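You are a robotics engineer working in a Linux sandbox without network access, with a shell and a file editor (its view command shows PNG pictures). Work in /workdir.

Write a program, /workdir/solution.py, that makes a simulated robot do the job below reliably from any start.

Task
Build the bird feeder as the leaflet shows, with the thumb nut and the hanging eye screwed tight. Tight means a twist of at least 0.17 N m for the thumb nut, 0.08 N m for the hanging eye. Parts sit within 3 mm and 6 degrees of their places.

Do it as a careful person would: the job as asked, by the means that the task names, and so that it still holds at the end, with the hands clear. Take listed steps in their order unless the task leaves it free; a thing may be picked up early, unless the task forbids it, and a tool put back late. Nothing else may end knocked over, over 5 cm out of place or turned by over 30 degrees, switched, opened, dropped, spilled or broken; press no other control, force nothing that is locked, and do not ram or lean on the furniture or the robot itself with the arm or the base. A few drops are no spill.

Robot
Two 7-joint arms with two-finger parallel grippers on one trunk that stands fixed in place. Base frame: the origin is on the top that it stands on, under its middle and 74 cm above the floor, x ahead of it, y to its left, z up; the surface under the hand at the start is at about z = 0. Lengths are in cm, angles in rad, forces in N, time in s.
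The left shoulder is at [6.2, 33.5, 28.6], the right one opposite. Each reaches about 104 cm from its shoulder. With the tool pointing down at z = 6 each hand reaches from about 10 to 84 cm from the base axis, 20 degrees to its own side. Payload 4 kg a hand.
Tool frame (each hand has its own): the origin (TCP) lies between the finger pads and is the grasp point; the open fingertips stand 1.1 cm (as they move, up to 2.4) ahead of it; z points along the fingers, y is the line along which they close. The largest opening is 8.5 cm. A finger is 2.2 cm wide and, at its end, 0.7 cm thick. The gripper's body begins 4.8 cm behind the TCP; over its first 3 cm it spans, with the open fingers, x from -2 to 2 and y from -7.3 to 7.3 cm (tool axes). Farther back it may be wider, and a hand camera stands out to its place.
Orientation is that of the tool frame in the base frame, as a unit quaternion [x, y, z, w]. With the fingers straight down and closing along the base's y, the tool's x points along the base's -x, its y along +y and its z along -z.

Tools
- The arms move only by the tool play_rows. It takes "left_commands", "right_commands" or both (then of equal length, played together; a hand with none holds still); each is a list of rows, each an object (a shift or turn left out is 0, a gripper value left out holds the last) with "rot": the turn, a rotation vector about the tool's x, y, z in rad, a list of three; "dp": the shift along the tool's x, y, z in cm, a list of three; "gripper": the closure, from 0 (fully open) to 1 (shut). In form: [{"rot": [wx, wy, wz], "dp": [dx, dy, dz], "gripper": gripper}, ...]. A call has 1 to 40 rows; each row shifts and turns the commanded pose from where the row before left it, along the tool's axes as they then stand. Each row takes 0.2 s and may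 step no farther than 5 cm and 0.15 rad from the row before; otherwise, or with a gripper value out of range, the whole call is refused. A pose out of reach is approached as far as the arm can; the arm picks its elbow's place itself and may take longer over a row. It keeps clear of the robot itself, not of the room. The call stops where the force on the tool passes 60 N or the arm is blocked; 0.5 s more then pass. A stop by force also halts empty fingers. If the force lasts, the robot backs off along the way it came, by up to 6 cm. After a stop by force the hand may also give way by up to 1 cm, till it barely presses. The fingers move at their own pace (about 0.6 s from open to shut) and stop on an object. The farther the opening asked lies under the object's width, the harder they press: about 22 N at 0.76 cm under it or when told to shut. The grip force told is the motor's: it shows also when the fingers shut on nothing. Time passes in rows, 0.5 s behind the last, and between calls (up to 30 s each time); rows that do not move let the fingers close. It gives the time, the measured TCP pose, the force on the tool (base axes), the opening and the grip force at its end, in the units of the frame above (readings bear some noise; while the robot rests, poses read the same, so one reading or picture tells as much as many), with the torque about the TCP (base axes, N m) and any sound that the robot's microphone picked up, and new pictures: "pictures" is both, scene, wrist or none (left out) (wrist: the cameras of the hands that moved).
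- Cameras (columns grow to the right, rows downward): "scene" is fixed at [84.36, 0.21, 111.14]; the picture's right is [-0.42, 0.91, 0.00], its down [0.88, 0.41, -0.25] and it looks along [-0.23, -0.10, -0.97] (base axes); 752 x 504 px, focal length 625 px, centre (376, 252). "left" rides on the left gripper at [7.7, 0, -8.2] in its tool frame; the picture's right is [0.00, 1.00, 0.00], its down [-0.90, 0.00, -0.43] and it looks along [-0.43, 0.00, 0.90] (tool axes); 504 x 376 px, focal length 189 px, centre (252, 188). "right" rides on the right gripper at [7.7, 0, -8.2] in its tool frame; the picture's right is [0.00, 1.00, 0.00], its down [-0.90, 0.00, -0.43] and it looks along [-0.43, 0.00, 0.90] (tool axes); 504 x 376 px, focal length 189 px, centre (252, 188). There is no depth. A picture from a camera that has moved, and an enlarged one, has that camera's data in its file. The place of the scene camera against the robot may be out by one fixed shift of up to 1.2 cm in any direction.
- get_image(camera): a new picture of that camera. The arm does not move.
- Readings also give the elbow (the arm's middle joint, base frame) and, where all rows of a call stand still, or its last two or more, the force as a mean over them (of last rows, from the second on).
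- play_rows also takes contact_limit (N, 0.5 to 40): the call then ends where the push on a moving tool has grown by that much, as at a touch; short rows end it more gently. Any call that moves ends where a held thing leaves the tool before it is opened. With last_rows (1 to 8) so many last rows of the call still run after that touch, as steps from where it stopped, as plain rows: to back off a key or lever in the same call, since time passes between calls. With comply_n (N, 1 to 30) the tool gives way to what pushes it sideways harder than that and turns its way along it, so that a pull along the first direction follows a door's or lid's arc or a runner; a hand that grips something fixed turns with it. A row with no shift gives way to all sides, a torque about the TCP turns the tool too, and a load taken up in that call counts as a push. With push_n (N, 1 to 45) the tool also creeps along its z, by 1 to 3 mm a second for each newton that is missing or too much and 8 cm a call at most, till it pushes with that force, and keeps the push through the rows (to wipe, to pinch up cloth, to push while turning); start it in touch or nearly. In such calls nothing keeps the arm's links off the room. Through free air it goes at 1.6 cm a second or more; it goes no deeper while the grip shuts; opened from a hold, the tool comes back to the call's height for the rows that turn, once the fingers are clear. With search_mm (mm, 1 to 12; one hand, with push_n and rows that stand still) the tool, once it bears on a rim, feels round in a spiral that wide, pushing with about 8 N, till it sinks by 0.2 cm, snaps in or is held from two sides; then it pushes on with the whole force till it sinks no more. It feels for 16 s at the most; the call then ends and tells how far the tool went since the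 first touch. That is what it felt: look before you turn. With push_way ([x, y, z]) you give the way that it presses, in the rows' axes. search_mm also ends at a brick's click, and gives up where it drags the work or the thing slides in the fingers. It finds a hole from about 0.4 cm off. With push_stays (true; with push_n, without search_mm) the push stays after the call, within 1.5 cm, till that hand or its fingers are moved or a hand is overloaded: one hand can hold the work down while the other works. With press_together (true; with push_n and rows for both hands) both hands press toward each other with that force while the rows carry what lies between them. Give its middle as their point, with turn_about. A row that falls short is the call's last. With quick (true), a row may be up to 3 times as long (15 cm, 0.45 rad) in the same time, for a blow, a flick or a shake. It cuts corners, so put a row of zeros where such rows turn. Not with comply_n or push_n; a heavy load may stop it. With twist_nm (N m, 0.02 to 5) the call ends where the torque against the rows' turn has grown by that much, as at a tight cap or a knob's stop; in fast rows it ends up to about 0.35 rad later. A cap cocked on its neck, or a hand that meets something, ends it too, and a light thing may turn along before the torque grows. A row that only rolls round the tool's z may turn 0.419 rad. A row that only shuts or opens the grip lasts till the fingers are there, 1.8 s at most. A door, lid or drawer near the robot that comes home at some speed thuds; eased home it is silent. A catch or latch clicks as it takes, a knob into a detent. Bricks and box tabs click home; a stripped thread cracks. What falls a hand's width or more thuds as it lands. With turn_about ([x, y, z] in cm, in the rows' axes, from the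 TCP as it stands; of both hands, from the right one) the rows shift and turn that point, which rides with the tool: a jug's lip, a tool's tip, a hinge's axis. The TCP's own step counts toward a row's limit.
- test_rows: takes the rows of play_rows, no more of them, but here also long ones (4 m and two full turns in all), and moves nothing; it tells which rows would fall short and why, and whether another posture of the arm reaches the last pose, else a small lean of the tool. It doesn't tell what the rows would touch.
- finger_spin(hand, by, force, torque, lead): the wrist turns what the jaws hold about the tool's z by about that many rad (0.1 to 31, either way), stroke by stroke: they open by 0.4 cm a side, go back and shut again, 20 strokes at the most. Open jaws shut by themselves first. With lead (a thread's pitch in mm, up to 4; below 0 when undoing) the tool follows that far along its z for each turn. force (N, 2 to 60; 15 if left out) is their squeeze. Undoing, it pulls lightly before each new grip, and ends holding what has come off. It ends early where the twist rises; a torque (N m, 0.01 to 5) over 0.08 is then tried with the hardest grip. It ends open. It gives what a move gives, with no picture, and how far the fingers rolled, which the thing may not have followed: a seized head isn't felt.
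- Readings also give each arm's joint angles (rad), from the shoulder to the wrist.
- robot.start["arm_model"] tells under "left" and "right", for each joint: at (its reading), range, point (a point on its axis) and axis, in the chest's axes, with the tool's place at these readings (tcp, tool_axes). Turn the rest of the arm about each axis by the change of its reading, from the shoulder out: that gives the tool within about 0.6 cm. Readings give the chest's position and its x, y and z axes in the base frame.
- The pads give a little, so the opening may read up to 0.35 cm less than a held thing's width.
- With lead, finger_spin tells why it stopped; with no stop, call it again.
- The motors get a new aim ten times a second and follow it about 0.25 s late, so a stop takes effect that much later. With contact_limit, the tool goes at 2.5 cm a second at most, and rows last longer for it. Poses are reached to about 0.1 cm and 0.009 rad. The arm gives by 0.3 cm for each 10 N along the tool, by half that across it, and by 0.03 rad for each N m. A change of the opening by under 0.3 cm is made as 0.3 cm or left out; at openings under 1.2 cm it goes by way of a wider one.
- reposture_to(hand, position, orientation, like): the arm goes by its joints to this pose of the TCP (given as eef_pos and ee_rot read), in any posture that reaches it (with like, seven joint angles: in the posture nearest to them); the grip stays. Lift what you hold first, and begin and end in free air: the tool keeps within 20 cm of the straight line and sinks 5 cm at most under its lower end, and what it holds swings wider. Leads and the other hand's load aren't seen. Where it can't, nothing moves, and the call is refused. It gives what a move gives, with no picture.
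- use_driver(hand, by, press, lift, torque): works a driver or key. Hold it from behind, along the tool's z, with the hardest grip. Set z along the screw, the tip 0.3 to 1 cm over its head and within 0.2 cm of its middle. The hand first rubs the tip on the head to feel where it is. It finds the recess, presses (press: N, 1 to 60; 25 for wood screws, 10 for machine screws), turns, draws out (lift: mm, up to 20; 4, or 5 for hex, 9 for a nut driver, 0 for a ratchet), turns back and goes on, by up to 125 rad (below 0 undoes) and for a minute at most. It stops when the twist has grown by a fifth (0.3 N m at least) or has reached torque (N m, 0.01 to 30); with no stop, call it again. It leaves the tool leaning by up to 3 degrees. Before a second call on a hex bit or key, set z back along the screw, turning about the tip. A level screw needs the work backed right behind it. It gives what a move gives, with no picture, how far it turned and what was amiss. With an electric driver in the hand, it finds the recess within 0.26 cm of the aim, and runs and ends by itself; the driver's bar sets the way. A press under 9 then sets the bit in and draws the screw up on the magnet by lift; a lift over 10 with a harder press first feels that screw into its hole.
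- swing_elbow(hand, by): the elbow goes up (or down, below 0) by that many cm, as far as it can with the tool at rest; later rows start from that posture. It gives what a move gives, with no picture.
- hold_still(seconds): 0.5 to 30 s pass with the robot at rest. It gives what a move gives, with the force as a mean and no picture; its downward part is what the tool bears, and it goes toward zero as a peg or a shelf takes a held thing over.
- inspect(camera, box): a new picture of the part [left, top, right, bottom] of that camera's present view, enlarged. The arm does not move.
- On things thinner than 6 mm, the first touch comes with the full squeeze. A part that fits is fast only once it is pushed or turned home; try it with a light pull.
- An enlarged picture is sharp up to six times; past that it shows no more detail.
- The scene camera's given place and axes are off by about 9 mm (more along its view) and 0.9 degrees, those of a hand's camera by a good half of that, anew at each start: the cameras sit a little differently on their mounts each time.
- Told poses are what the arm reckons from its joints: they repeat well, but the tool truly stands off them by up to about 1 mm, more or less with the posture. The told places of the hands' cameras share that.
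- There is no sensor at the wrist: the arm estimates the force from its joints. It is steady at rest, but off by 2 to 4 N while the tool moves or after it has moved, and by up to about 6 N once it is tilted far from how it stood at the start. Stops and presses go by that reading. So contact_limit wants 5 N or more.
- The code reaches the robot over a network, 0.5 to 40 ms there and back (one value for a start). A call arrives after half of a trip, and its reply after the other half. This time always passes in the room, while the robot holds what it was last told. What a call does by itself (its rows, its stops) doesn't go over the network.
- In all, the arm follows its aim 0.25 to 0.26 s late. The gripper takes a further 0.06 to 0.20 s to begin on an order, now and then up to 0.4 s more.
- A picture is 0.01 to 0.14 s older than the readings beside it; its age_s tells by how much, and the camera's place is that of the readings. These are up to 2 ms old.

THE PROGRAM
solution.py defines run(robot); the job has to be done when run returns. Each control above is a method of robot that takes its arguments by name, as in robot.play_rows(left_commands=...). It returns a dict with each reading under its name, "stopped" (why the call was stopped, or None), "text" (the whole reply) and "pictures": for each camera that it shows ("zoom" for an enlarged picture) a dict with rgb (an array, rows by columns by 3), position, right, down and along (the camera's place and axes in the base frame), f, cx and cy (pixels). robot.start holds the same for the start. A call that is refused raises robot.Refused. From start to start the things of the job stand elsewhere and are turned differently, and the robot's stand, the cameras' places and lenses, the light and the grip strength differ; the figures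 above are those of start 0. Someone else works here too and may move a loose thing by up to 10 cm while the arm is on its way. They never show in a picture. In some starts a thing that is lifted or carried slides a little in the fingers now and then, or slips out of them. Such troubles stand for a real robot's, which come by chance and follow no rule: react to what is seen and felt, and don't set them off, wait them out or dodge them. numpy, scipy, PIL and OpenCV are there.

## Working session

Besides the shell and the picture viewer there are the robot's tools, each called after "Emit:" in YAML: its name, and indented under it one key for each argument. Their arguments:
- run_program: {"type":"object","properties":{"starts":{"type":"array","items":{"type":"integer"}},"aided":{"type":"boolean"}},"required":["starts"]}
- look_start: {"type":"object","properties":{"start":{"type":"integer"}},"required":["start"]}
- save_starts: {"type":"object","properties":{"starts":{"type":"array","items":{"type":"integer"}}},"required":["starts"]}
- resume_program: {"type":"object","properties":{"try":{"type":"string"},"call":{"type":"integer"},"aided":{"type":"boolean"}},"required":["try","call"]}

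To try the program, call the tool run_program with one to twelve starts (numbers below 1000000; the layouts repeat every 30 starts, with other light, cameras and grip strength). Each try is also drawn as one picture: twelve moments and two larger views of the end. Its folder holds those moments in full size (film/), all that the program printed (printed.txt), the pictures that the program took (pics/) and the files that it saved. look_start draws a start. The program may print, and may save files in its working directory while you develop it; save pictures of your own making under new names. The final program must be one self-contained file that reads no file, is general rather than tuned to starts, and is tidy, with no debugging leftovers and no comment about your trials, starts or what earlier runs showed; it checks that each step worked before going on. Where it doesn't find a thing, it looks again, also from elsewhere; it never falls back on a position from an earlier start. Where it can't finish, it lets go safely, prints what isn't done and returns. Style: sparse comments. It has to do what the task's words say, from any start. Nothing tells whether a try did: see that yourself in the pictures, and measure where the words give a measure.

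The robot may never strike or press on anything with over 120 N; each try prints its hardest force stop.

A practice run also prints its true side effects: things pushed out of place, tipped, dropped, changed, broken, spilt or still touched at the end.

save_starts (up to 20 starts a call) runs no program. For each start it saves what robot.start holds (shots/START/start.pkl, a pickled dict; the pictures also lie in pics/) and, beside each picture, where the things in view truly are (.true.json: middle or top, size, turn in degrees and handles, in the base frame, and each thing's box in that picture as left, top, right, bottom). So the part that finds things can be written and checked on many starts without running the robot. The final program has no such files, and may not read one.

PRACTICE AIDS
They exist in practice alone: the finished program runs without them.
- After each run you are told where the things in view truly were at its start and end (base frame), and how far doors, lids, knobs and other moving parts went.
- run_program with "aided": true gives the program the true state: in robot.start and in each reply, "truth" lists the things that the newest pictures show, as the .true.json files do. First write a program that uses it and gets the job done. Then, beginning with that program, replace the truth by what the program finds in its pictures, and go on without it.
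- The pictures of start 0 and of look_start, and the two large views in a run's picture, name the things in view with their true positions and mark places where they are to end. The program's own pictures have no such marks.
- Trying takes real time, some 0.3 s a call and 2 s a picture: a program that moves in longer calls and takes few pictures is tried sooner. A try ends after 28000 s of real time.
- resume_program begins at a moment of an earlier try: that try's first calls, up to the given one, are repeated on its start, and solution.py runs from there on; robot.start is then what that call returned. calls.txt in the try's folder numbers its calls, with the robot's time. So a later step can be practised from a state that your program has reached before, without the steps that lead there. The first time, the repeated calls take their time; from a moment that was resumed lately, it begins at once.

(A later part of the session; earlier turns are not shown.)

View /workdir/tmp/a.jpg

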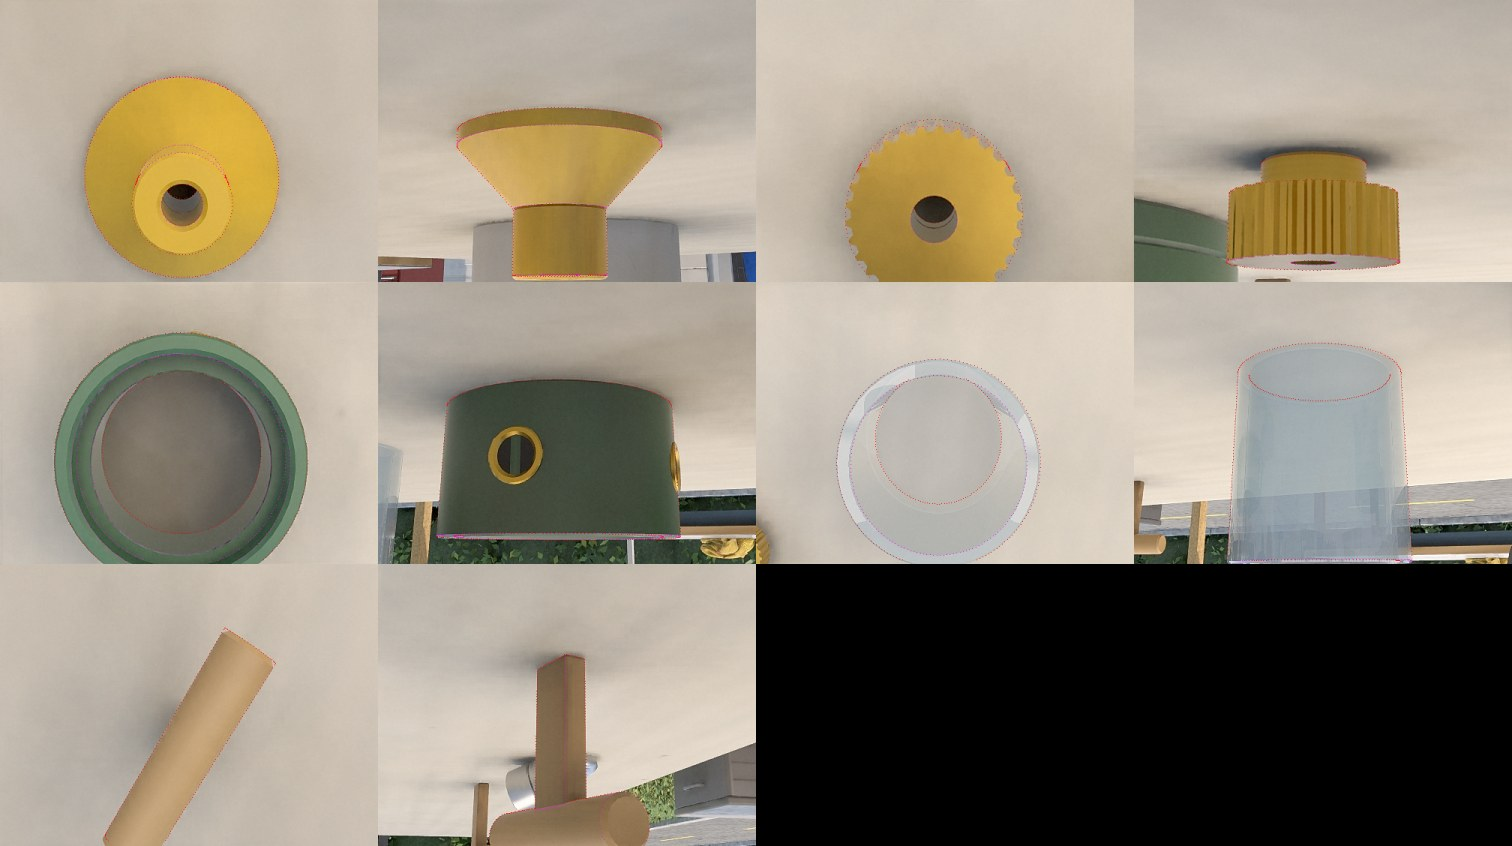

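```bash
cd /workdir; ls; ls dev runs; wc -l dev/*.py; cat dev/mk.sh; cat dev/a_base.py dev/b_kin.py
```

```text
dev
lib.py
pics
runs
shots
solution.py
start0
tmp
dev:
a_base.py
b_kin.py
c_solid.py
d_parts.py
dims.py
e_move.py
ext.py
f_see.py
gv.py
mk.sh
sheet.py
t1.py
x0.py
x1.py

runs:
002_start1
004_start1
005_start1
006_start1
007_start1
008_start1
009_start1
  115 dev/a_base.py
   85 dev/b_kin.py
  160 dev/c_solid.py
   53 dev/d_parts.py
   56 dev/dims.py
  281 dev/e_move.py
   17 dev/ext.py
  197 dev/f_see.py
   18 dev/gv.py
    9 dev/sheet.py
   48 dev/t1.py
   49 dev/x0.py
   25 dev/x1.py
 1113 total
#!/bin/bash
cd /workdir; cat dev/[a-r]_*.py > lib.py; cat lib.py "$@" > solution.py; cat dev/x1.py >> lib.py; python3 -c "import solution"
"""Builds the bird feeder of the leaflet. Lengths are in cm, angles in rad unless named otherwise."""
import itertools
import math
from dataclasses import dataclass, field

import cv2
import numpy as np
from scipy.optimize import least_squares
from scipy.spatial.transform import Rotation

PI = math.pi
DEG = PI / 180
UP = np.array([0.0, 0.0, 1.0])
HANDS = ("left", "right")


class Failed(Exception):
    """A step did not work out."""


def vec(*values):
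    return np.array(values, float)


def norm(v):
    return float(np.linalg.norm(v))


def unit(v):
    v = np.asarray(v, float)
    return v / np.maximum(np.linalg.norm(v, axis=-1, keepdims=True), 1e-12)


def wrap(angle, period=2 * PI):
    return (angle + period / 2) % period - period / 2


def turn(rotvec):
    return Rotation.from_rotvec(rotvec).as_matrix()


def rotvec_of(matrix):
    return Rotation.from_matrix(matrix).as_rotvec()


def about(axis, angles):
    """Rotation matrices about one unit axis."""
    x, y, z = axis
    k = np.array([[0, -z, y], [z, 0, -x], [-y, x, 0]], float)
    angles = np.asarray(angles, float)[..., None, None]
    return np.eye(3) + np.sin(angles) * k + (1 - np.cos(angles)) * (k @ k)


def rot_x(angle):
    return about((1, 0, 0), angle)


def rot_y(angle):
    return about((0, 1, 0), angle)


def rot_z(angle):
    return about((0, 0, 1), angle)


def heading(angle):
    return vec(math.cos(angle), math.sin(angle), 0)


def bearing(v):
    return math.atan2(v[1], v[0])


def tool_axes(yaw, lean=0.0):
    """Fingers down, the camera on the side of yaw; a lean above 0 lays the hand over towards its camera."""
    return rot_z(yaw) @ rot_y(lean) @ np.diag([1.0, -1.0, -1.0])


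class Pose:
    def __init__(self, p=(0, 0, 0), R=None):
        self.p = np.array(p, float)
        self.R = np.eye(3) if R is None else np.array(R, float)

    def __matmul__(self, other):
        if isinstance(other, Pose):
            return Pose(self.p + self.R @ other.p, self.R @ other.R)
        return np.asarray(other, float) @ self.R.T + self.p

    def inverse(self):
        return Pose(-self.R.T @ self.p, self.R.T)

    def local(self, points):
        return (np.asarray(points, float) - self.p) @ self.R

    def shifted(self, by):
        return Pose(self.p + by, self.R)

    def turned(self, rotvec, centre):
        R = turn(rotvec)
        return Pose(centre + R @ (self.p - centre), R @ self.R)

    def steps_to(self, goal, step, swing):
        w = rotvec_of(self.R.T @ goal.R)
        n = max(1, math.ceil(max(norm(goal.p - self.p) / step, norm(w) / swing)))
        return [Pose(self.p + (goal.p - self.p) * k / n, self.R @ turn(w * k / n)) for k in range(1, n + 1)]

    @property
    def yaw(self):
        return bearing(self.R[:, 0])

    @property
    def tilt(self):
        return math.acos(np.clip(self.R[2, 2], -1, 1))


# ---------------------------------------------------------------- arm kinematics

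class Chain:
    """Forward and inverse kinematics of one arm."""

    def __init__(self, model, chest):
        self.axes = unit(model["axis"])
        self.points = np.array(model["point"]) + chest
        self.tool = Pose(np.array(model["tcp"]) + chest, Rotation.from_matrix(np.array(model["tool_axes"]).T).as_matrix())
        self.at = np.array(model["at"])
        self.low, self.high = np.array(model["range"]).T
        points, axes, tcp, R = (a[0] for a in self.forward(np.zeros((1, 7))))
        self.signs = np.sign(axes[np.arange(7), [2, 1, 2, 1, 2, 1, 2]])
        self.upright = R[:]
        self.shoulder = vec(*points[0, :2], points[1, 2])
        self.upper, self.fore, self.wrist = np.diff([points[1, 2], points[3, 2], points[5, 2], tcp[2]])

    def forward(self, q):
        R, t = np.tile(np.eye(3), (len(q), 1, 1)), np.zeros((len(q), 3))
        points, axes = [], []
        for j in range(7):
            points.append(R @ self.points[j] + t)
            axes.append(R @ self.axes[j])
            R = R @ about(self.axes[j], q[:, j] - self.at[j])
            t = points[-1] - R @ self.points[j]
        return np.stack(points, 1), np.stack(axes, 1), R @ self.tool.p + t, R @ self.tool.R

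    def settle(self, q, pose, rounds=3):
        """The least change of the joints that brings the tool to a pose, and what is left of the way."""
        for k in range(rounds + 1):
            points, axes, tcp, R = self.forward(q)
            error = np.hstack([(pose.p - tcp) / 100, Rotation.from_matrix(pose.R @ R.transpose(0, 2, 1)).as_rotvec()])
            if k == rounds:
                return q, np.linalg.norm(error, axis=1)
            J = np.concatenate([np.cross(axes, (tcp[:, None] - points) / 100), axes], 2)
            move = np.linalg.solve(J.transpose(0, 2, 1) @ J + 1e-4 * np.eye(6), error[..., None])
            q = q + (J @ move)[..., 0]

    def room(self, q):
        return np.minimum(q - self.low, self.high - q).min(-1)

    def postures(self, pose, swivels=(0, 0.35, -0.35, 0.7, -0.7, 1.05, -1.05)):
        """Joint angles that reach a pose with the elbow up, and how far the elbow is swung in each."""
        line = pose.p - self.wrist * pose.R[:, 2] - self.shoulder
        span = norm(line)
        if not 26 < span < self.upper + self.fore - 0.6:
            return np.zeros((0, 7)), np.zeros(0)
        line = line / span
        along = (span ** 2 + self.upper ** 2 - self.fore ** 2) / (2 * span)
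        swivels = np.array(swivels, float)
        elbow = along * line + math.sqrt(self.upper ** 2 - along ** 2) * about(line, swivels) @ unit(UP - line * line[2])
        t = np.zeros((len(swivels), 7))
        R = np.tile(np.eye(3), (len(swivels), 1, 1))
        for j, way in ((0, elbow), (2, span * line - elbow), (4, np.tile(pose.R[:, 2], (len(swivels), 1)))):
            d = np.einsum("nji,nj->ni", R, unit(way))
            t[:, j], t[:, j + 1] = np.arctan2(d[:, 1], d[:, 0]), np.arccos(np.clip(d[:, 2], -1, 1))
            R = R @ rot_z(t[:, j]) @ rot_y(t[:, j + 1])
        rest = R.transpose(0, 2, 1) @ pose.R @ self.upright.T
        t[:, 6] = np.arctan2(rest[:, 1, 0], rest[:, 0, 0])
        found = []
        for flips in itertools.product((False, True), repeat=3):
            other = t.copy()
            for j in np.flatnonzero(flips) * 2:
                other[:, [j, j + 2]] += PI
                other[:, j + 1] *= -1
            found.append(wrap(other * self.signs))
        q, swivels = np.vstack(found), np.tile(swivels, 8)
        keep = self.room(q) > 0.05
        if not keep.any():
            return np.zeros((0, 7)), np.zeros(0)
        q, left = self.settle(q[keep], pose)
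        good = (left < 0.003) & (self.room(q) > 0.12)
        return q[good], swivels[keep][good]

    def follow(self, q, poses):
        """The joints along a way of the tool from each posture, and which postures stay within reach."""
        track, good = [], np.ones(len(q), bool)
        for pose in poses:
            after, left = self.settle(q, pose, 2)
            good &= (left < 0.004) & (self.room(after) > 0.08) & (np.abs(after - q).max(1) < 0.6)
            q = after
            track.append(q)
        return np.stack(track, 1), good
```

```bash
cd /workdir; cat dev/c_solid.py dev/d_parts.py
```

```text
# ---------------------------------------------------------------- solids

def polygon_distance(corners, points):
    sides = np.roll(corners, -1, 0) - corners
    dx, dy = points[:, :1] - corners[:, 0], points[:, 1:] - corners[:, 1]
    t = np.clip((dx * sides[:, 0] + dy * sides[:, 1]) / (sides ** 2).sum(1), 0, 1)
    distance = np.sqrt(((dx - t * sides[:, 0]) ** 2 + (dy - t * sides[:, 1]) ** 2).min(1))
    crosses = ((dy >= 0) != (dy >= sides[:, 1])) & ((sides[:, 0] * dy > sides[:, 1] * dx) == (sides[:, 1] > 0))
    return np.where(crosses.sum(1) % 2 == 1, -distance, distance)


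def spaced(a, b, spacing):
    n = max(1, round(norm(b - a) / spacing))
    return a + (np.arange(n)[:, None] + 0.5) / n * (b - a)


def outward_normals(corners):
    sides = unit(np.roll(corners, -1, 0) - corners)
    return np.column_stack([sides[:, 1], -sides[:, 0]])


class Lathe:
    """A solid of revolution about its frame's z, from an anticlockwise profile of (r, z)."""

    def __init__(self, profile, frame=None):
        self.profile = np.array(profile, float)
        self.frame = frame or Pose()
        self.normals = outward_normals(self.profile)
        r, z = self.profile.T
        self.filled = np.column_stack([np.where(r > 0, r, -r.max()), z])
        self.centre = self.frame @ vec(0, 0, (z.min() + z.max()) / 2)
        self.radius = math.hypot(r.max(), np.ptp(z) / 2)

    def distance(self, points):
        p = self.frame.local(points)
        return polygon_distance(self.filled, np.column_stack([np.hypot(p[:, 0], p[:, 1]), p[:, 2]]))

    def skin(self, spacing):
        points = []
        for a, b in zip(self.profile, np.roll(self.profile, -1, 0)):
            for r, z in np.linspace(a, b, math.ceil(norm(b - a) / spacing), endpoint=False):
                angles = np.linspace(0, 2 * PI, max(1, math.ceil(2 * PI * r / spacing)), endpoint=False)
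                points.append(np.column_stack([r * np.cos(angles), r * np.sin(angles), 0 * angles + z]))
        return self.frame @ np.vstack(points)

    def edges(self, eye, spacing):
        """Points on creases and outlines as seen from eye, their directions, and which are outlines."""
        eye = self.frame.local(eye)
        points, ways, outline = [np.zeros((0, 3))], [np.zeros((0, 3))], [np.zeros(0, bool)]
        for k, (r, z) in enumerate(self.profile):
            before, after = self.normals[k - 1], self.normals[k]
            if r > 0:
                angles = np.linspace(0, 2 * PI, max(12, round(2 * PI * r / spacing)), endpoint=False)
                c, s = np.cos(angles), np.sin(angles)
                facing = np.outer(eye[0] * c + eye[1] * s - r, [before[0], after[0]]) + (eye[2] - z) * vec(before[1], after[1]) > 0
                convex = before[0] * after[1] > before[1] * after[0]
                rim = (facing[:, 0] != facing[:, 1]) & convex
                keep = rim | (facing.all(1) & (before @ after < 0.8))
                points.append(np.column_stack([r * c, r * s, 0 * c + z])[keep])
                ways.append(np.column_stack([-s, c, 0 * c])[keep])
                outline.append(rim[keep])
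            r2, z2 = self.profile[(k + 1) % len(self.profile)]
            if after[0] > 0.05:
                cosine = (r - after[1] * (eye[2] - z) / after[0]) / max(math.hypot(eye[0], eye[1]), 1e-6)
                for side in (-1, 1) if abs(cosine) < 1 else ():
                    out = heading(bearing(eye) + side * math.acos(cosine))
                    a, b = r * out + z * UP, r2 * out + z2 * UP
                    points.append(spaced(a, b, spacing))
                    ways.append(np.tile(unit(b - a), (len(points[-1]), 1)))
                    outline.append(np.ones(len(points[-1]), bool))
        return self.frame @ np.vstack(points), np.vstack(ways) @ self.frame.R.T, np.concatenate(outline)


class Prism:
    """An anticlockwise polygon of (x, y) drawn out along its frame's z."""

    def __init__(self, corners, z0, z1, frame=None):
        self.corners, self.z0, self.z1 = np.array(corners, float), z0, z1
        self.frame = frame or Pose()
        low, high = vec(*self.corners.min(0), z0), vec(*self.corners.max(0), z1)
        self.centre, self.radius = self.frame @ ((low + high) / 2), norm(high - low) / 2

    def distance(self, points):
        p = self.frame.local(points)
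        d = np.column_stack([polygon_distance(self.corners, p[:, :2]), np.maximum(self.z0 - p[:, 2], p[:, 2] - self.z1)])
        return np.minimum(d.max(1), 0) + np.linalg.norm(np.maximum(d, 0), axis=1)

    def skin(self, spacing):
        rim = np.vstack([np.linspace(a, b, math.ceil(norm(b - a) / spacing), endpoint=False)
                         for a, b in zip(self.corners, np.roll(self.corners, -1, 0))])
        levels = np.linspace(self.z0, self.z1, math.ceil((self.z1 - self.z0) / spacing) + 1)
        return self.frame @ np.vstack([np.column_stack([rim, np.full(len(rim), z)]) for z in levels])

    def edges(self, eye, spacing):
        eye = self.frame.local(eye)
        facing = ((eye[:2] - self.corners) * outward_normals(self.corners)).sum(1) > 0
        lines = []
        for k, (a, b) in enumerate(zip(self.corners, np.roll(self.corners, -1, 0))):
            lines.append((vec(*a, self.z0), vec(*b, self.z0), facing[k], eye[2] < self.z0))
            lines.append((vec(*a, self.z1), vec(*b, self.z1), facing[k], eye[2] > self.z1))
            lines.append((vec(*a, self.z0), vec(*a, self.z1), facing[k], facing[k - 1]))
        points, ways, outline = [np.zeros((0, 3))], [np.zeros((0, 3))], [np.zeros(0, bool)]
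        for a, b, one, other in lines:
            if one or other:
                points.append(spaced(a, b, spacing))
                ways.append(np.tile(unit(b - a), (len(points[-1]), 1)))
                outline.append(np.full(len(points[-1]), one != other))
        return self.frame @ np.vstack(points), np.vstack(ways) @ self.frame.R.T, np.concatenate(outline)


def box(x0, x1, y0, y1, z0, z1, frame=None):
    return Prism([(x0, y0), (x1, y0), (x1, y1), (x0, y1)], z0, z1, frame)


def cylinder(r, z0, z1, frame=None, bore=0.0):
    return Lathe([(bore, z0), (r, z0), (r, z1), (bore, z1)], frame)


def torus(r, wire, frame):
    return Lathe([(r + wire * math.cos(a), wire * math.sin(a)) for a in np.arange(12) * PI / 6], frame)


def distance_to(solids, points, within):
    """Signed distance of points from a group of solids; exact where it is under within."""
    distance = np.full(len(points), float(within))
    for solid in solids:
        near = np.flatnonzero(((points - solid.centre) ** 2).sum(1) < (solid.radius + max(within, 0)) ** 2)
        if len(near):
            distance[near] = np.minimum(distance[near], solid.distance(points[near]))
    return distance


ALONG_X = Pose(R=[[0, 0, 1], [1, 0, 0], [0, 1, 0]])


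def fingertip(gap):
    """How far the fingertips stand ahead of the TCP."""
    return math.sqrt(5.7 ** 2 - (gap / 2 - 0.52) ** 2) - 3.26


def hand_solids(gap):
    """The pads and the rest of the hand, in the tool frame."""
    h, t = gap / 2, fingertip(gap)
    pads, rest = [], []
    for frame in (Pose(), Pose(R=rot_z(PI))):
        link = frame @ ALONG_X
        pads.append(box(-1.1, 1.1, h, h + 0.7, t - 3.75, t, frame))
        rest += [box(-0.8, 0.8, h + 0.7, h + 1.4, t - 3.8, t - 0.45, frame),
                 Prism([(h + 0.1, t - 3.8), (h + 0.1, t - 5), (5.6, -9.4), (7.1, -9.4), (7.1, -7), (h + 3.7, t - 4.3),
                        (h + 1.4, t - 3.8)], -1.4, 1.4, link),
                 Prism([(0.5, -9), (2, -9), (h + 1.2, t - 5), (h + 0.1, t - 4.6)], -2, 2, link)]
    rest += [Prism([(-1.6, -5.1), (-4.4, -8.6), (-4.2, -10.3), (4.2, -10.3), (4.4, -8.6), (1.6, -5.1)], -1.6, 1.6, ALONG_X),
             cylinder(3.9, -22, -10.1),
             box(-5.8, -3.2, -1.8, 1.8, -13.2, -9.0),
             box(-1.3, 1.3, -1.3, 1.3, -2.7, -0.1, Pose((7.7, 0, -8.2), rot_y(-25.5 * DEG))),
             box(3.5, 7.8, -0.7, 0.7, -13.6, -10.2),
             box(3.5, 8.6, -4.6, 4.6, -18, -14)]
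    return pads, rest


# ---------------------------------------------------------------- the things

FLOOR, ROD_TOP, SOCKET_RADIUS, SOCKET_TOP = 0.8, 22.5, 6.2, 2.0
SOCKETS = [Pose(SOCKET_RADIUS * heading(a) + FLOOR * UP, rot_z(a + PI / 2)) for a in PI / 4 + np.arange(4) * PI / 2]


def socket_walls(frame, height):
    walls = []
    for side in (frame, frame @ Pose(R=rot_z(PI))):
        walls += [box(0.75, 1.05, -0.65, 0.65, 0, height, side), box(-0.75, 0.75, 0.35, 0.65, 0, height, side)]
    return walls


SOLIDS = {
    "base": [Lathe([(0, 0), (8, 0), (8, 1.6), (7.6, 1.6), (7.6, FLOOR), (2.4, FLOOR), (2.4, 1.3), (0, 1.3)]),
             Lathe([(0, 1.3), (0.3, 1.3), (0.3, ROD_TOP - 0.15), (0.17, ROD_TOP), (0, ROD_TOP)])]
    + [wall for socket in SOCKETS for wall in socket_walls(socket, SOCKET_TOP - FLOOR)],
    "perch": [cylinder(0.6, -2.5, 2.5, Pose((0, 0, 4.0)) @ ALONG_X), box(-0.7, 0.7, -0.3, 0.3, 0, 3.5)],
    "cone": [Lathe([(0.36, 0), (2.05, 0), (2.05, 0.2), (0.9, 1.5), (0.9, 2.8), (0.36, 2.8)])],
    "ring": [Lathe([(2.55, 0), (2.85, 0), (2.85, 3.2), (2.55, 3.2), (2.55, 2.7), (2.2, 2.7), (2.2, 0.5), (2.55, 0.5)])],
    "tube": [cylinder(2.5, 0, 5.5, bore=2.2)],
    "roof": [Lathe([(0.36, 0.4), (5.5, 0.4), (5.5, 0.6), (1.2, 2.9), (1.2, 4.6), (0.36, 4.6)])],
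    "nut": [cylinder(1.25, 0.3, 1.5, bore=0.3)],
    "eye": [cylinder(1.0, 0, 1.6, bore=0.3), torus(1.2, 0.28, Pose((0, 0, 2.45), rot_x(PI / 2)))],
    "holder": [box(-3, 3, -9.5, 9.5, 0, 1.2)]
    + [wall for y in (-6.75, -2.25, 2.25, 6.75) for wall in socket_walls(Pose((0, y, 1.2)), 1.0)],
    "leaflet": [Prism([(-9.7, 0), (9.7, 0), (9.7, 26.5), (3.5, 26.5)], -21, 21, ALONG_X)],
    "trunk": [cylinder(5.5, 0, 11), cylinder(4.5, 0, 150, Pose((-7.5, 0, 0)))],
}
SKINS = {kind: np.vstack([s.skin(0.8) for s in solids]) for kind, solids in SOLIDS.items() if kind not in ("leaflet", "trunk")}
BOUNDS = {kind: (solids[0].centre, max(norm(s.centre - solids[0].centre) + s.radius for s in solids))
          for kind, solids in SOLIDS.items()}


@dataclass(eq=False)
class Thing:
    kind: str
    pose: Pose
    doubt: float = 0.0
    fitted: bool = False

    @property
    def centre(self):
        return self.pose @ BOUNDS[self.kind][0]

    def distance(self, points, within):
        distance = np.full(len(points), float(within))
        near = np.flatnonzero(((points - self.centre) ** 2).sum(1) < (BOUNDS[self.kind][1] + max(within, 0)) ** 2)
        if len(near):
            distance[near] = distance_to(SOLIDS[self.kind], self.pose.local(points[near]), within)
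        return distance
```

```bash
cd /workdir; cat dev/e_move.py
```

```text
# ---------------------------------------------------------------- moving

OPEN = 8.5
HIGH = 40.0
LENS = vec(7.7, 0, -8.2)
ROW_STEP, ROW_SWING = 4.5, 0.14


class Blocked(Failed):
    """The arm did not get where it was sent."""


@dataclass
class Leg:
    """A straight piece of a way: where it ends, the opening, the room to keep and what may be touched."""
    pose: Pose
    gap: float = OPEN
    room: float = 1.5
    load: np.ndarray = None
    spare: tuple = ()


class Arm:
    def __init__(self, rig, name):
        self.rig, self.name = rig, name
        self.chain = Chain(rig.state["arm_model"][name], np.array(rig.state["chest position"]))
        self.side = 1 if name == "left" else -1
        self.held, self.hold = None, None
        self.lens_error, self.calibrated = Pose(), False
        self.skins = {}

    @property
    def other(self):
        return self.rig.arms["right" if self.name == "left" else "left"]

    def reading(self, key):
        return self.rig.state[f"{self.name}_{key}"]

    @property
    def pose(self):
        return Pose(self.reading("eef_pos"), Rotation.from_quat(self.reading("ee_rot")).as_matrix())

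    @property
    def q(self):
        return np.array([self.reading("joint angles")])

    @property
    def gap(self):
        return self.reading("finger_gap")

    @property
    def load(self):
        return None if self.held is None else self.hold @ SKINS[self.held.kind]

    def skin(self, gap):
        key = round(min(gap, OPEN) * 5)
        if key not in self.skins:
            pads, rest = hand_solids(key / 5)
            self.skins[key] = np.vstack([s.skin(0.6) for s in pads] + [s.skin(1.0 if s.radius < 5 else 1.5) for s in rest])
        return self.skins[key]

    def balls(self, q):
        """Centres and radii of balls that cover the links, from the elbow to the wrist first."""
        points, _, tcp, R = self.chain.forward(q)
        shoulder, elbow, wrist, flange = (points[:, j] for j in (1, 3, 5, 6))
        centres = [elbow + t * (wrist - elbow) for t in np.linspace(0, 1, 7)] + [(wrist + flange) / 2]
        centres += [shoulder + t * (elbow - shoulder) for t in np.linspace(0, 0.85, 7)]
        centres += [0 * tcp + vec(*self.chain.shoulder[:2], z) for z in np.arange(0, 24, 2.5)]
        centres += [flange, tcp - 7 * R[:, :, 2], tcp]
        return np.stack(centres, 1), vec(8, 6, 5, 5, 5, 7, 8, 6, 8, 8, 6, 6, 6, 6, 7, *[4.9] * 10, 9.5, 10, 5)

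    def tool_clear(self, poses, leg):
        """Whether the hand and its load keep their room at these poses."""
        skin = self.skin(leg.gap)
        hand = np.vstack([pose @ skin for pose in poses])
        if hand[:, 2].min() < min(leg.room, 1.0) / 2:
            return False
        points = hand if leg.load is None else np.vstack([hand] + [pose @ leg.load for pose in poses])
        low, high = points.min(0), points.max(0)
        for thing in self.rig.things:
            room = leg.room + thing.doubt
            if thing is self.held or thing in leg.spare:
                continue
            if norm(thing.centre - np.clip(thing.centre, low, high)) < BOUNDS[thing.kind][1] + room:
                if thing.distance(points, room + 0.01).min() < room:
                    return False
        for arm, first, last in ((self.other, 0, 28), (self, 8, 25)):
            centres, radii = arm.balls(arm.q)
            for k in [8, *range(15, last)] if first else range(last):
                centre, room = centres[0, k], radii[k] + (0.8 if 15 <= k < 25 else 2)
                if norm(centre - np.clip(centre, low, high)) < room and np.linalg.norm(points - centre, axis=1).min() < room:
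                    return False
        return True

    def links_clear(self, track):
        """For each track of joint angles, whether the links stay clear."""
        centres, radii = self.balls(track.reshape(-1, 7))
        centres, radii = centres[:, :15], radii[:15]
        points, room = centres.reshape(-1, 3), np.tile(radii, len(centres))
        good = points[:, 2] > room + 3
        for thing in self.rig.things:
            good &= thing.distance(points, 14) > room + 1.5 + thing.doubt
        others, sizes = self.other.balls(self.other.q)
        good &= (np.linalg.norm(points[:, None] - others[0], axis=2) - sizes).min(1) > room + 2
        return good.reshape(len(track), -1).all(1) & (centres[:, 0, 2] > 36).reshape(len(track), -1).all(1)

    def way_clear(self, start, legs):
        for leg in legs:
            if not self.tool_clear(start.steps_to(leg.pose, max(1.0, 1.5 * leg.room), 0.15), leg):
                return False
            start = leg.pose
        return True

    def can_follow(self, q, start, legs):
        """The postures among q from which the arm can go the way, and the joints on it."""
        poses = []
        for leg in legs:
            poses += start.steps_to(leg.pose, ROW_STEP, ROW_SWING)
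            start = leg.pose
        track, good = self.chain.follow(q, poses)
        if good.any():
            good[good] = self.links_clear(track[good])
        return good, track

    def postures_for(self, legs):
        """The postures at the first leg's end from which the other legs can be gone, each with a cost."""
        q, swivels = self.chain.postures(legs[0].pose)
        if not len(q):
            return q, swivels
        good, track = self.can_follow(q, legs[0].pose, legs)
        cost = np.abs(swivels) + 4 * np.maximum(0, 0.35 - np.abs(track[:, :, 5]).min(1))
        cost += 4 * np.maximum(0, 0.35 - self.chain.room(track).min(1))
        return q[good], cost[good]

    def overhead(self, pose, height):
        """A pose at that height above the given one, drawn in to what the arm reaches."""
        p = vec(*pose.p[:2], max(height, pose.p[2]))
        line = p - self.chain.wrist * pose.R[:, 2] - self.chain.shoulder
        if p[2] - pose.p[2] > 0.1:
            span = norm(line[:2])
            wanted = np.clip(span, 0.9 * max(line[2], 30) - 4, math.sqrt(max(68 ** 2 - line[2] ** 2, 1)))
            p[:2] += line[:2] / span * (wanted - span)
        return Pose(p, pose.R)

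    def crossings(self, goal):
        """Ways through free air to a pose, the low and short ones first."""
        start, gap, load = self.pose, self.gap, self.load
        swing = wrap(goal.yaw - start.yaw)
        for height in sorted({max(h, min(start.p[2], goal.p[2])) for h in (13, 22, 31, HIGH)}):
            a, b = self.overhead(start, height), self.overhead(goal, height)
            for angle in (swing, swing - math.copysign(2 * PI, swing)):
                for bend in (0, 1):
                    middle = Pose((a.p + b.p) / 2, rot_z(angle / 2) @ a.R @ turn(rotvec_of(a.R.T @ rot_z(-angle) @ b.R) / 2))
                    if bend:
                        u, v = a.p - self.chain.shoulder, b.p - self.chain.shoulder
                        out = max(38, (norm(u[:2]) + norm(v[:2])) / 2) * heading((bearing(u) + bearing(v)) / 2)
                        middle = Pose(vec(*(self.chain.shoulder + out)[:2], max(a.p[2], b.p[2])), middle.R)
                    yield [Leg(a, gap, 0.5, load), Leg(middle, gap, 2.5, load), Leg(b, gap, 2.5, load), Leg(goal, gap, 0.8, load)]

    def travel(self, legs):
        """Goes to the first leg's end, in a posture from which the other legs can be gone."""
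        start, goal = self.pose, legs[0].pose
        postures, costs = self.postures_for(legs)
        if not len(postures):
            raise Blocked("no posture reaches the place")
        direct = [[Leg(goal, self.gap, min(legs[0].room, 1.5), self.load)]] if norm(goal.p - start.p) < 15 else []
        for way in itertools.chain(direct, self.crossings(goal)):
            good, track = self.can_follow(self.q, start, way)
            if not good[0] or not self.way_clear(start, way):
                continue
            good, track = self.can_follow(track[:, -1], goal, legs)
            if good[0] and (np.abs(track[0, :, 5]).min() > 0.2 or costs.min() > 0.6) and self.accepts(way + legs[1:]):
                return self.go([leg.pose for leg in way])
        self.change_posture(legs)

    def change_posture(self, legs):
        """Rises, turns joint by joint into a fitting posture high over the goal, and comes down."""
        goal, gap, load = legs[0].pose, self.gap, self.load
        for height in (HIGH, 34, 28, 22, 16):
            way = [Leg(self.overhead(self.pose, height), gap, 0.3, load)]
            if self.can_follow(self.q, self.pose, way)[0][0] and self.way_clear(self.pose, way):
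                self.go([way[0].pose], strict=False)
                break
        options = []
        for height in (HIGH, 34, 28, 22, 16):
            top = self.overhead(goal, height)
            way = [Leg(top, gap, 3, load), Leg(goal, gap, 0.8, load)]
            if self.way_clear(top, way):
                postures, costs = self.postures_for(way + legs[1:])
                options += [(c + 0.4 * np.abs(q - self.q).max() + (HIGH - height) / 8, q, top) for q, c in zip(postures, costs)]
        options.sort(key=lambda option: option[0])
        for detour in (False, True):
            for _, q, top in options[:10]:
                if self.swing_to(q, top):
                    if self.accepts([Leg(goal)] + legs[1:]):
                        return self.go([goal])
            if detour or not options or not self.swing_home():
                break
        raise Blocked("no free way to the place")

    def swing_to(self, q, pose):
        track = self.q + np.linspace(0, 1, 2 + int(np.abs(q - self.q).max() / 0.07))[1:, None] * (q - self.q)
        _, _, tcp, R = self.chain.forward(track)
        if not (self.links_clear(track[None])[0] and self.tool_clear(list(map(Pose, tcp, R)), Leg(pose, self.gap, 3, self.load))):
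            return False
        try:
            self.rig.call("reposture_to", hand=self.name, position=pose.p.tolist(),
                          orientation=Rotation.from_matrix(pose.R).as_quat().tolist(), like=q.tolist())
        except self.rig.robot.Refused:
            return False
        return norm(self.pose.p - pose.p) < 1

    def swing_home(self):
        """Takes up a plain posture with the hand high in front of the shoulder."""
        place = self.chain.shoulder + vec(42, 0, 15)
        options = [(q, pose) for pose in (Pose(place, tool_axes(yaw)) for yaw in (0, PI / 2, -PI / 2))
                   for q in self.chain.postures(pose, (0,))[0] if q[5] > 0]
        return any(self.swing_to(q, pose) for q, pose in sorted(options, key=lambda option: np.abs(option[0] - self.q).max()))

    def rows(self, poses, step=ROW_STEP, swing=ROW_SWING):
        rows, last = [], self.pose
        for goal in poses:
            if rows and norm(goal.p - last.p) < 1e-3 and norm(rotvec_of(last.R.T @ goal.R)) < 1e-3:
                continue
            for pose in last.steps_to(goal, step, swing):
                rows.append({"dp": last.local(pose.p).tolist(), "rot": rotvec_of(last.R.T @ pose.R).tolist()})
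                last = pose
        return rows

    def accepts(self, legs):
        """Whether the robot itself sees no trouble on a way."""
        rows = self.rows([leg.pose for leg in legs], 30, 0.6)
        try:
            return "fall short" not in self.rig.robot.test_rows(**{f"{self.name}_commands": rows})["text"]
        except self.rig.robot.Refused:
            return True

    def play(self, rows, **options):
        for k in range(0, len(rows), 40):
            reply = self.rig.call("play_rows", **{f"{self.name}_commands": rows[k:k + 40]}, **options)
            if reply["stopped"]:
                break
        return reply

    def go(self, poses, step=ROW_STEP, swing=ROW_SWING, strict=True, **options):
        reply = self.play(self.rows(poses, step, swing), **options)
        off = max(norm(self.pose.p - poses[-1].p), 15 * norm(rotvec_of(self.pose.R.T @ poses[-1].R)))
        if strict and (reply["stopped"] or off > 1.0):
            raise Blocked(f"the {self.name} arm fell short by {off:.1f} cm ({reply['stopped']})")
        return reply

    def set_gap(self, gap):
        return self.play([{"gripper": float(np.clip(1 - gap / 8.53, 0, 1))}])

    def park(self):
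        for angle, height in itertools.product((1.1, 0.8, 1.4, 0.5), (HIGH + 2,)):
            place = vec(*self.chain.shoulder[:2], height) + 36 * heading(self.side * angle)
            if norm(self.pose.p - place) < 3:
                return
            yaw = self.pose.yaw + self.side * angle - bearing(self.pose.p - self.chain.shoulder)
            for more in (0, 0.8, -0.8):
                try:
                    return self.travel([Leg(Pose(place, tool_axes(yaw + more)), self.gap, 2.5, self.load)])
                except Blocked:
                    continue


class Rig:
    """The robot and what is known of the table."""

    def __init__(self, robot):
        self.robot, self.state = robot, dict(robot.start)
        self.things = [Thing("trunk", Pose())]
        self.arms = {name: Arm(self, name) for name in HANDS}

    def call(self, control, **arguments):
        reply = getattr(self.robot, control)(**arguments)
        self.state.update(reply)
        return reply
```

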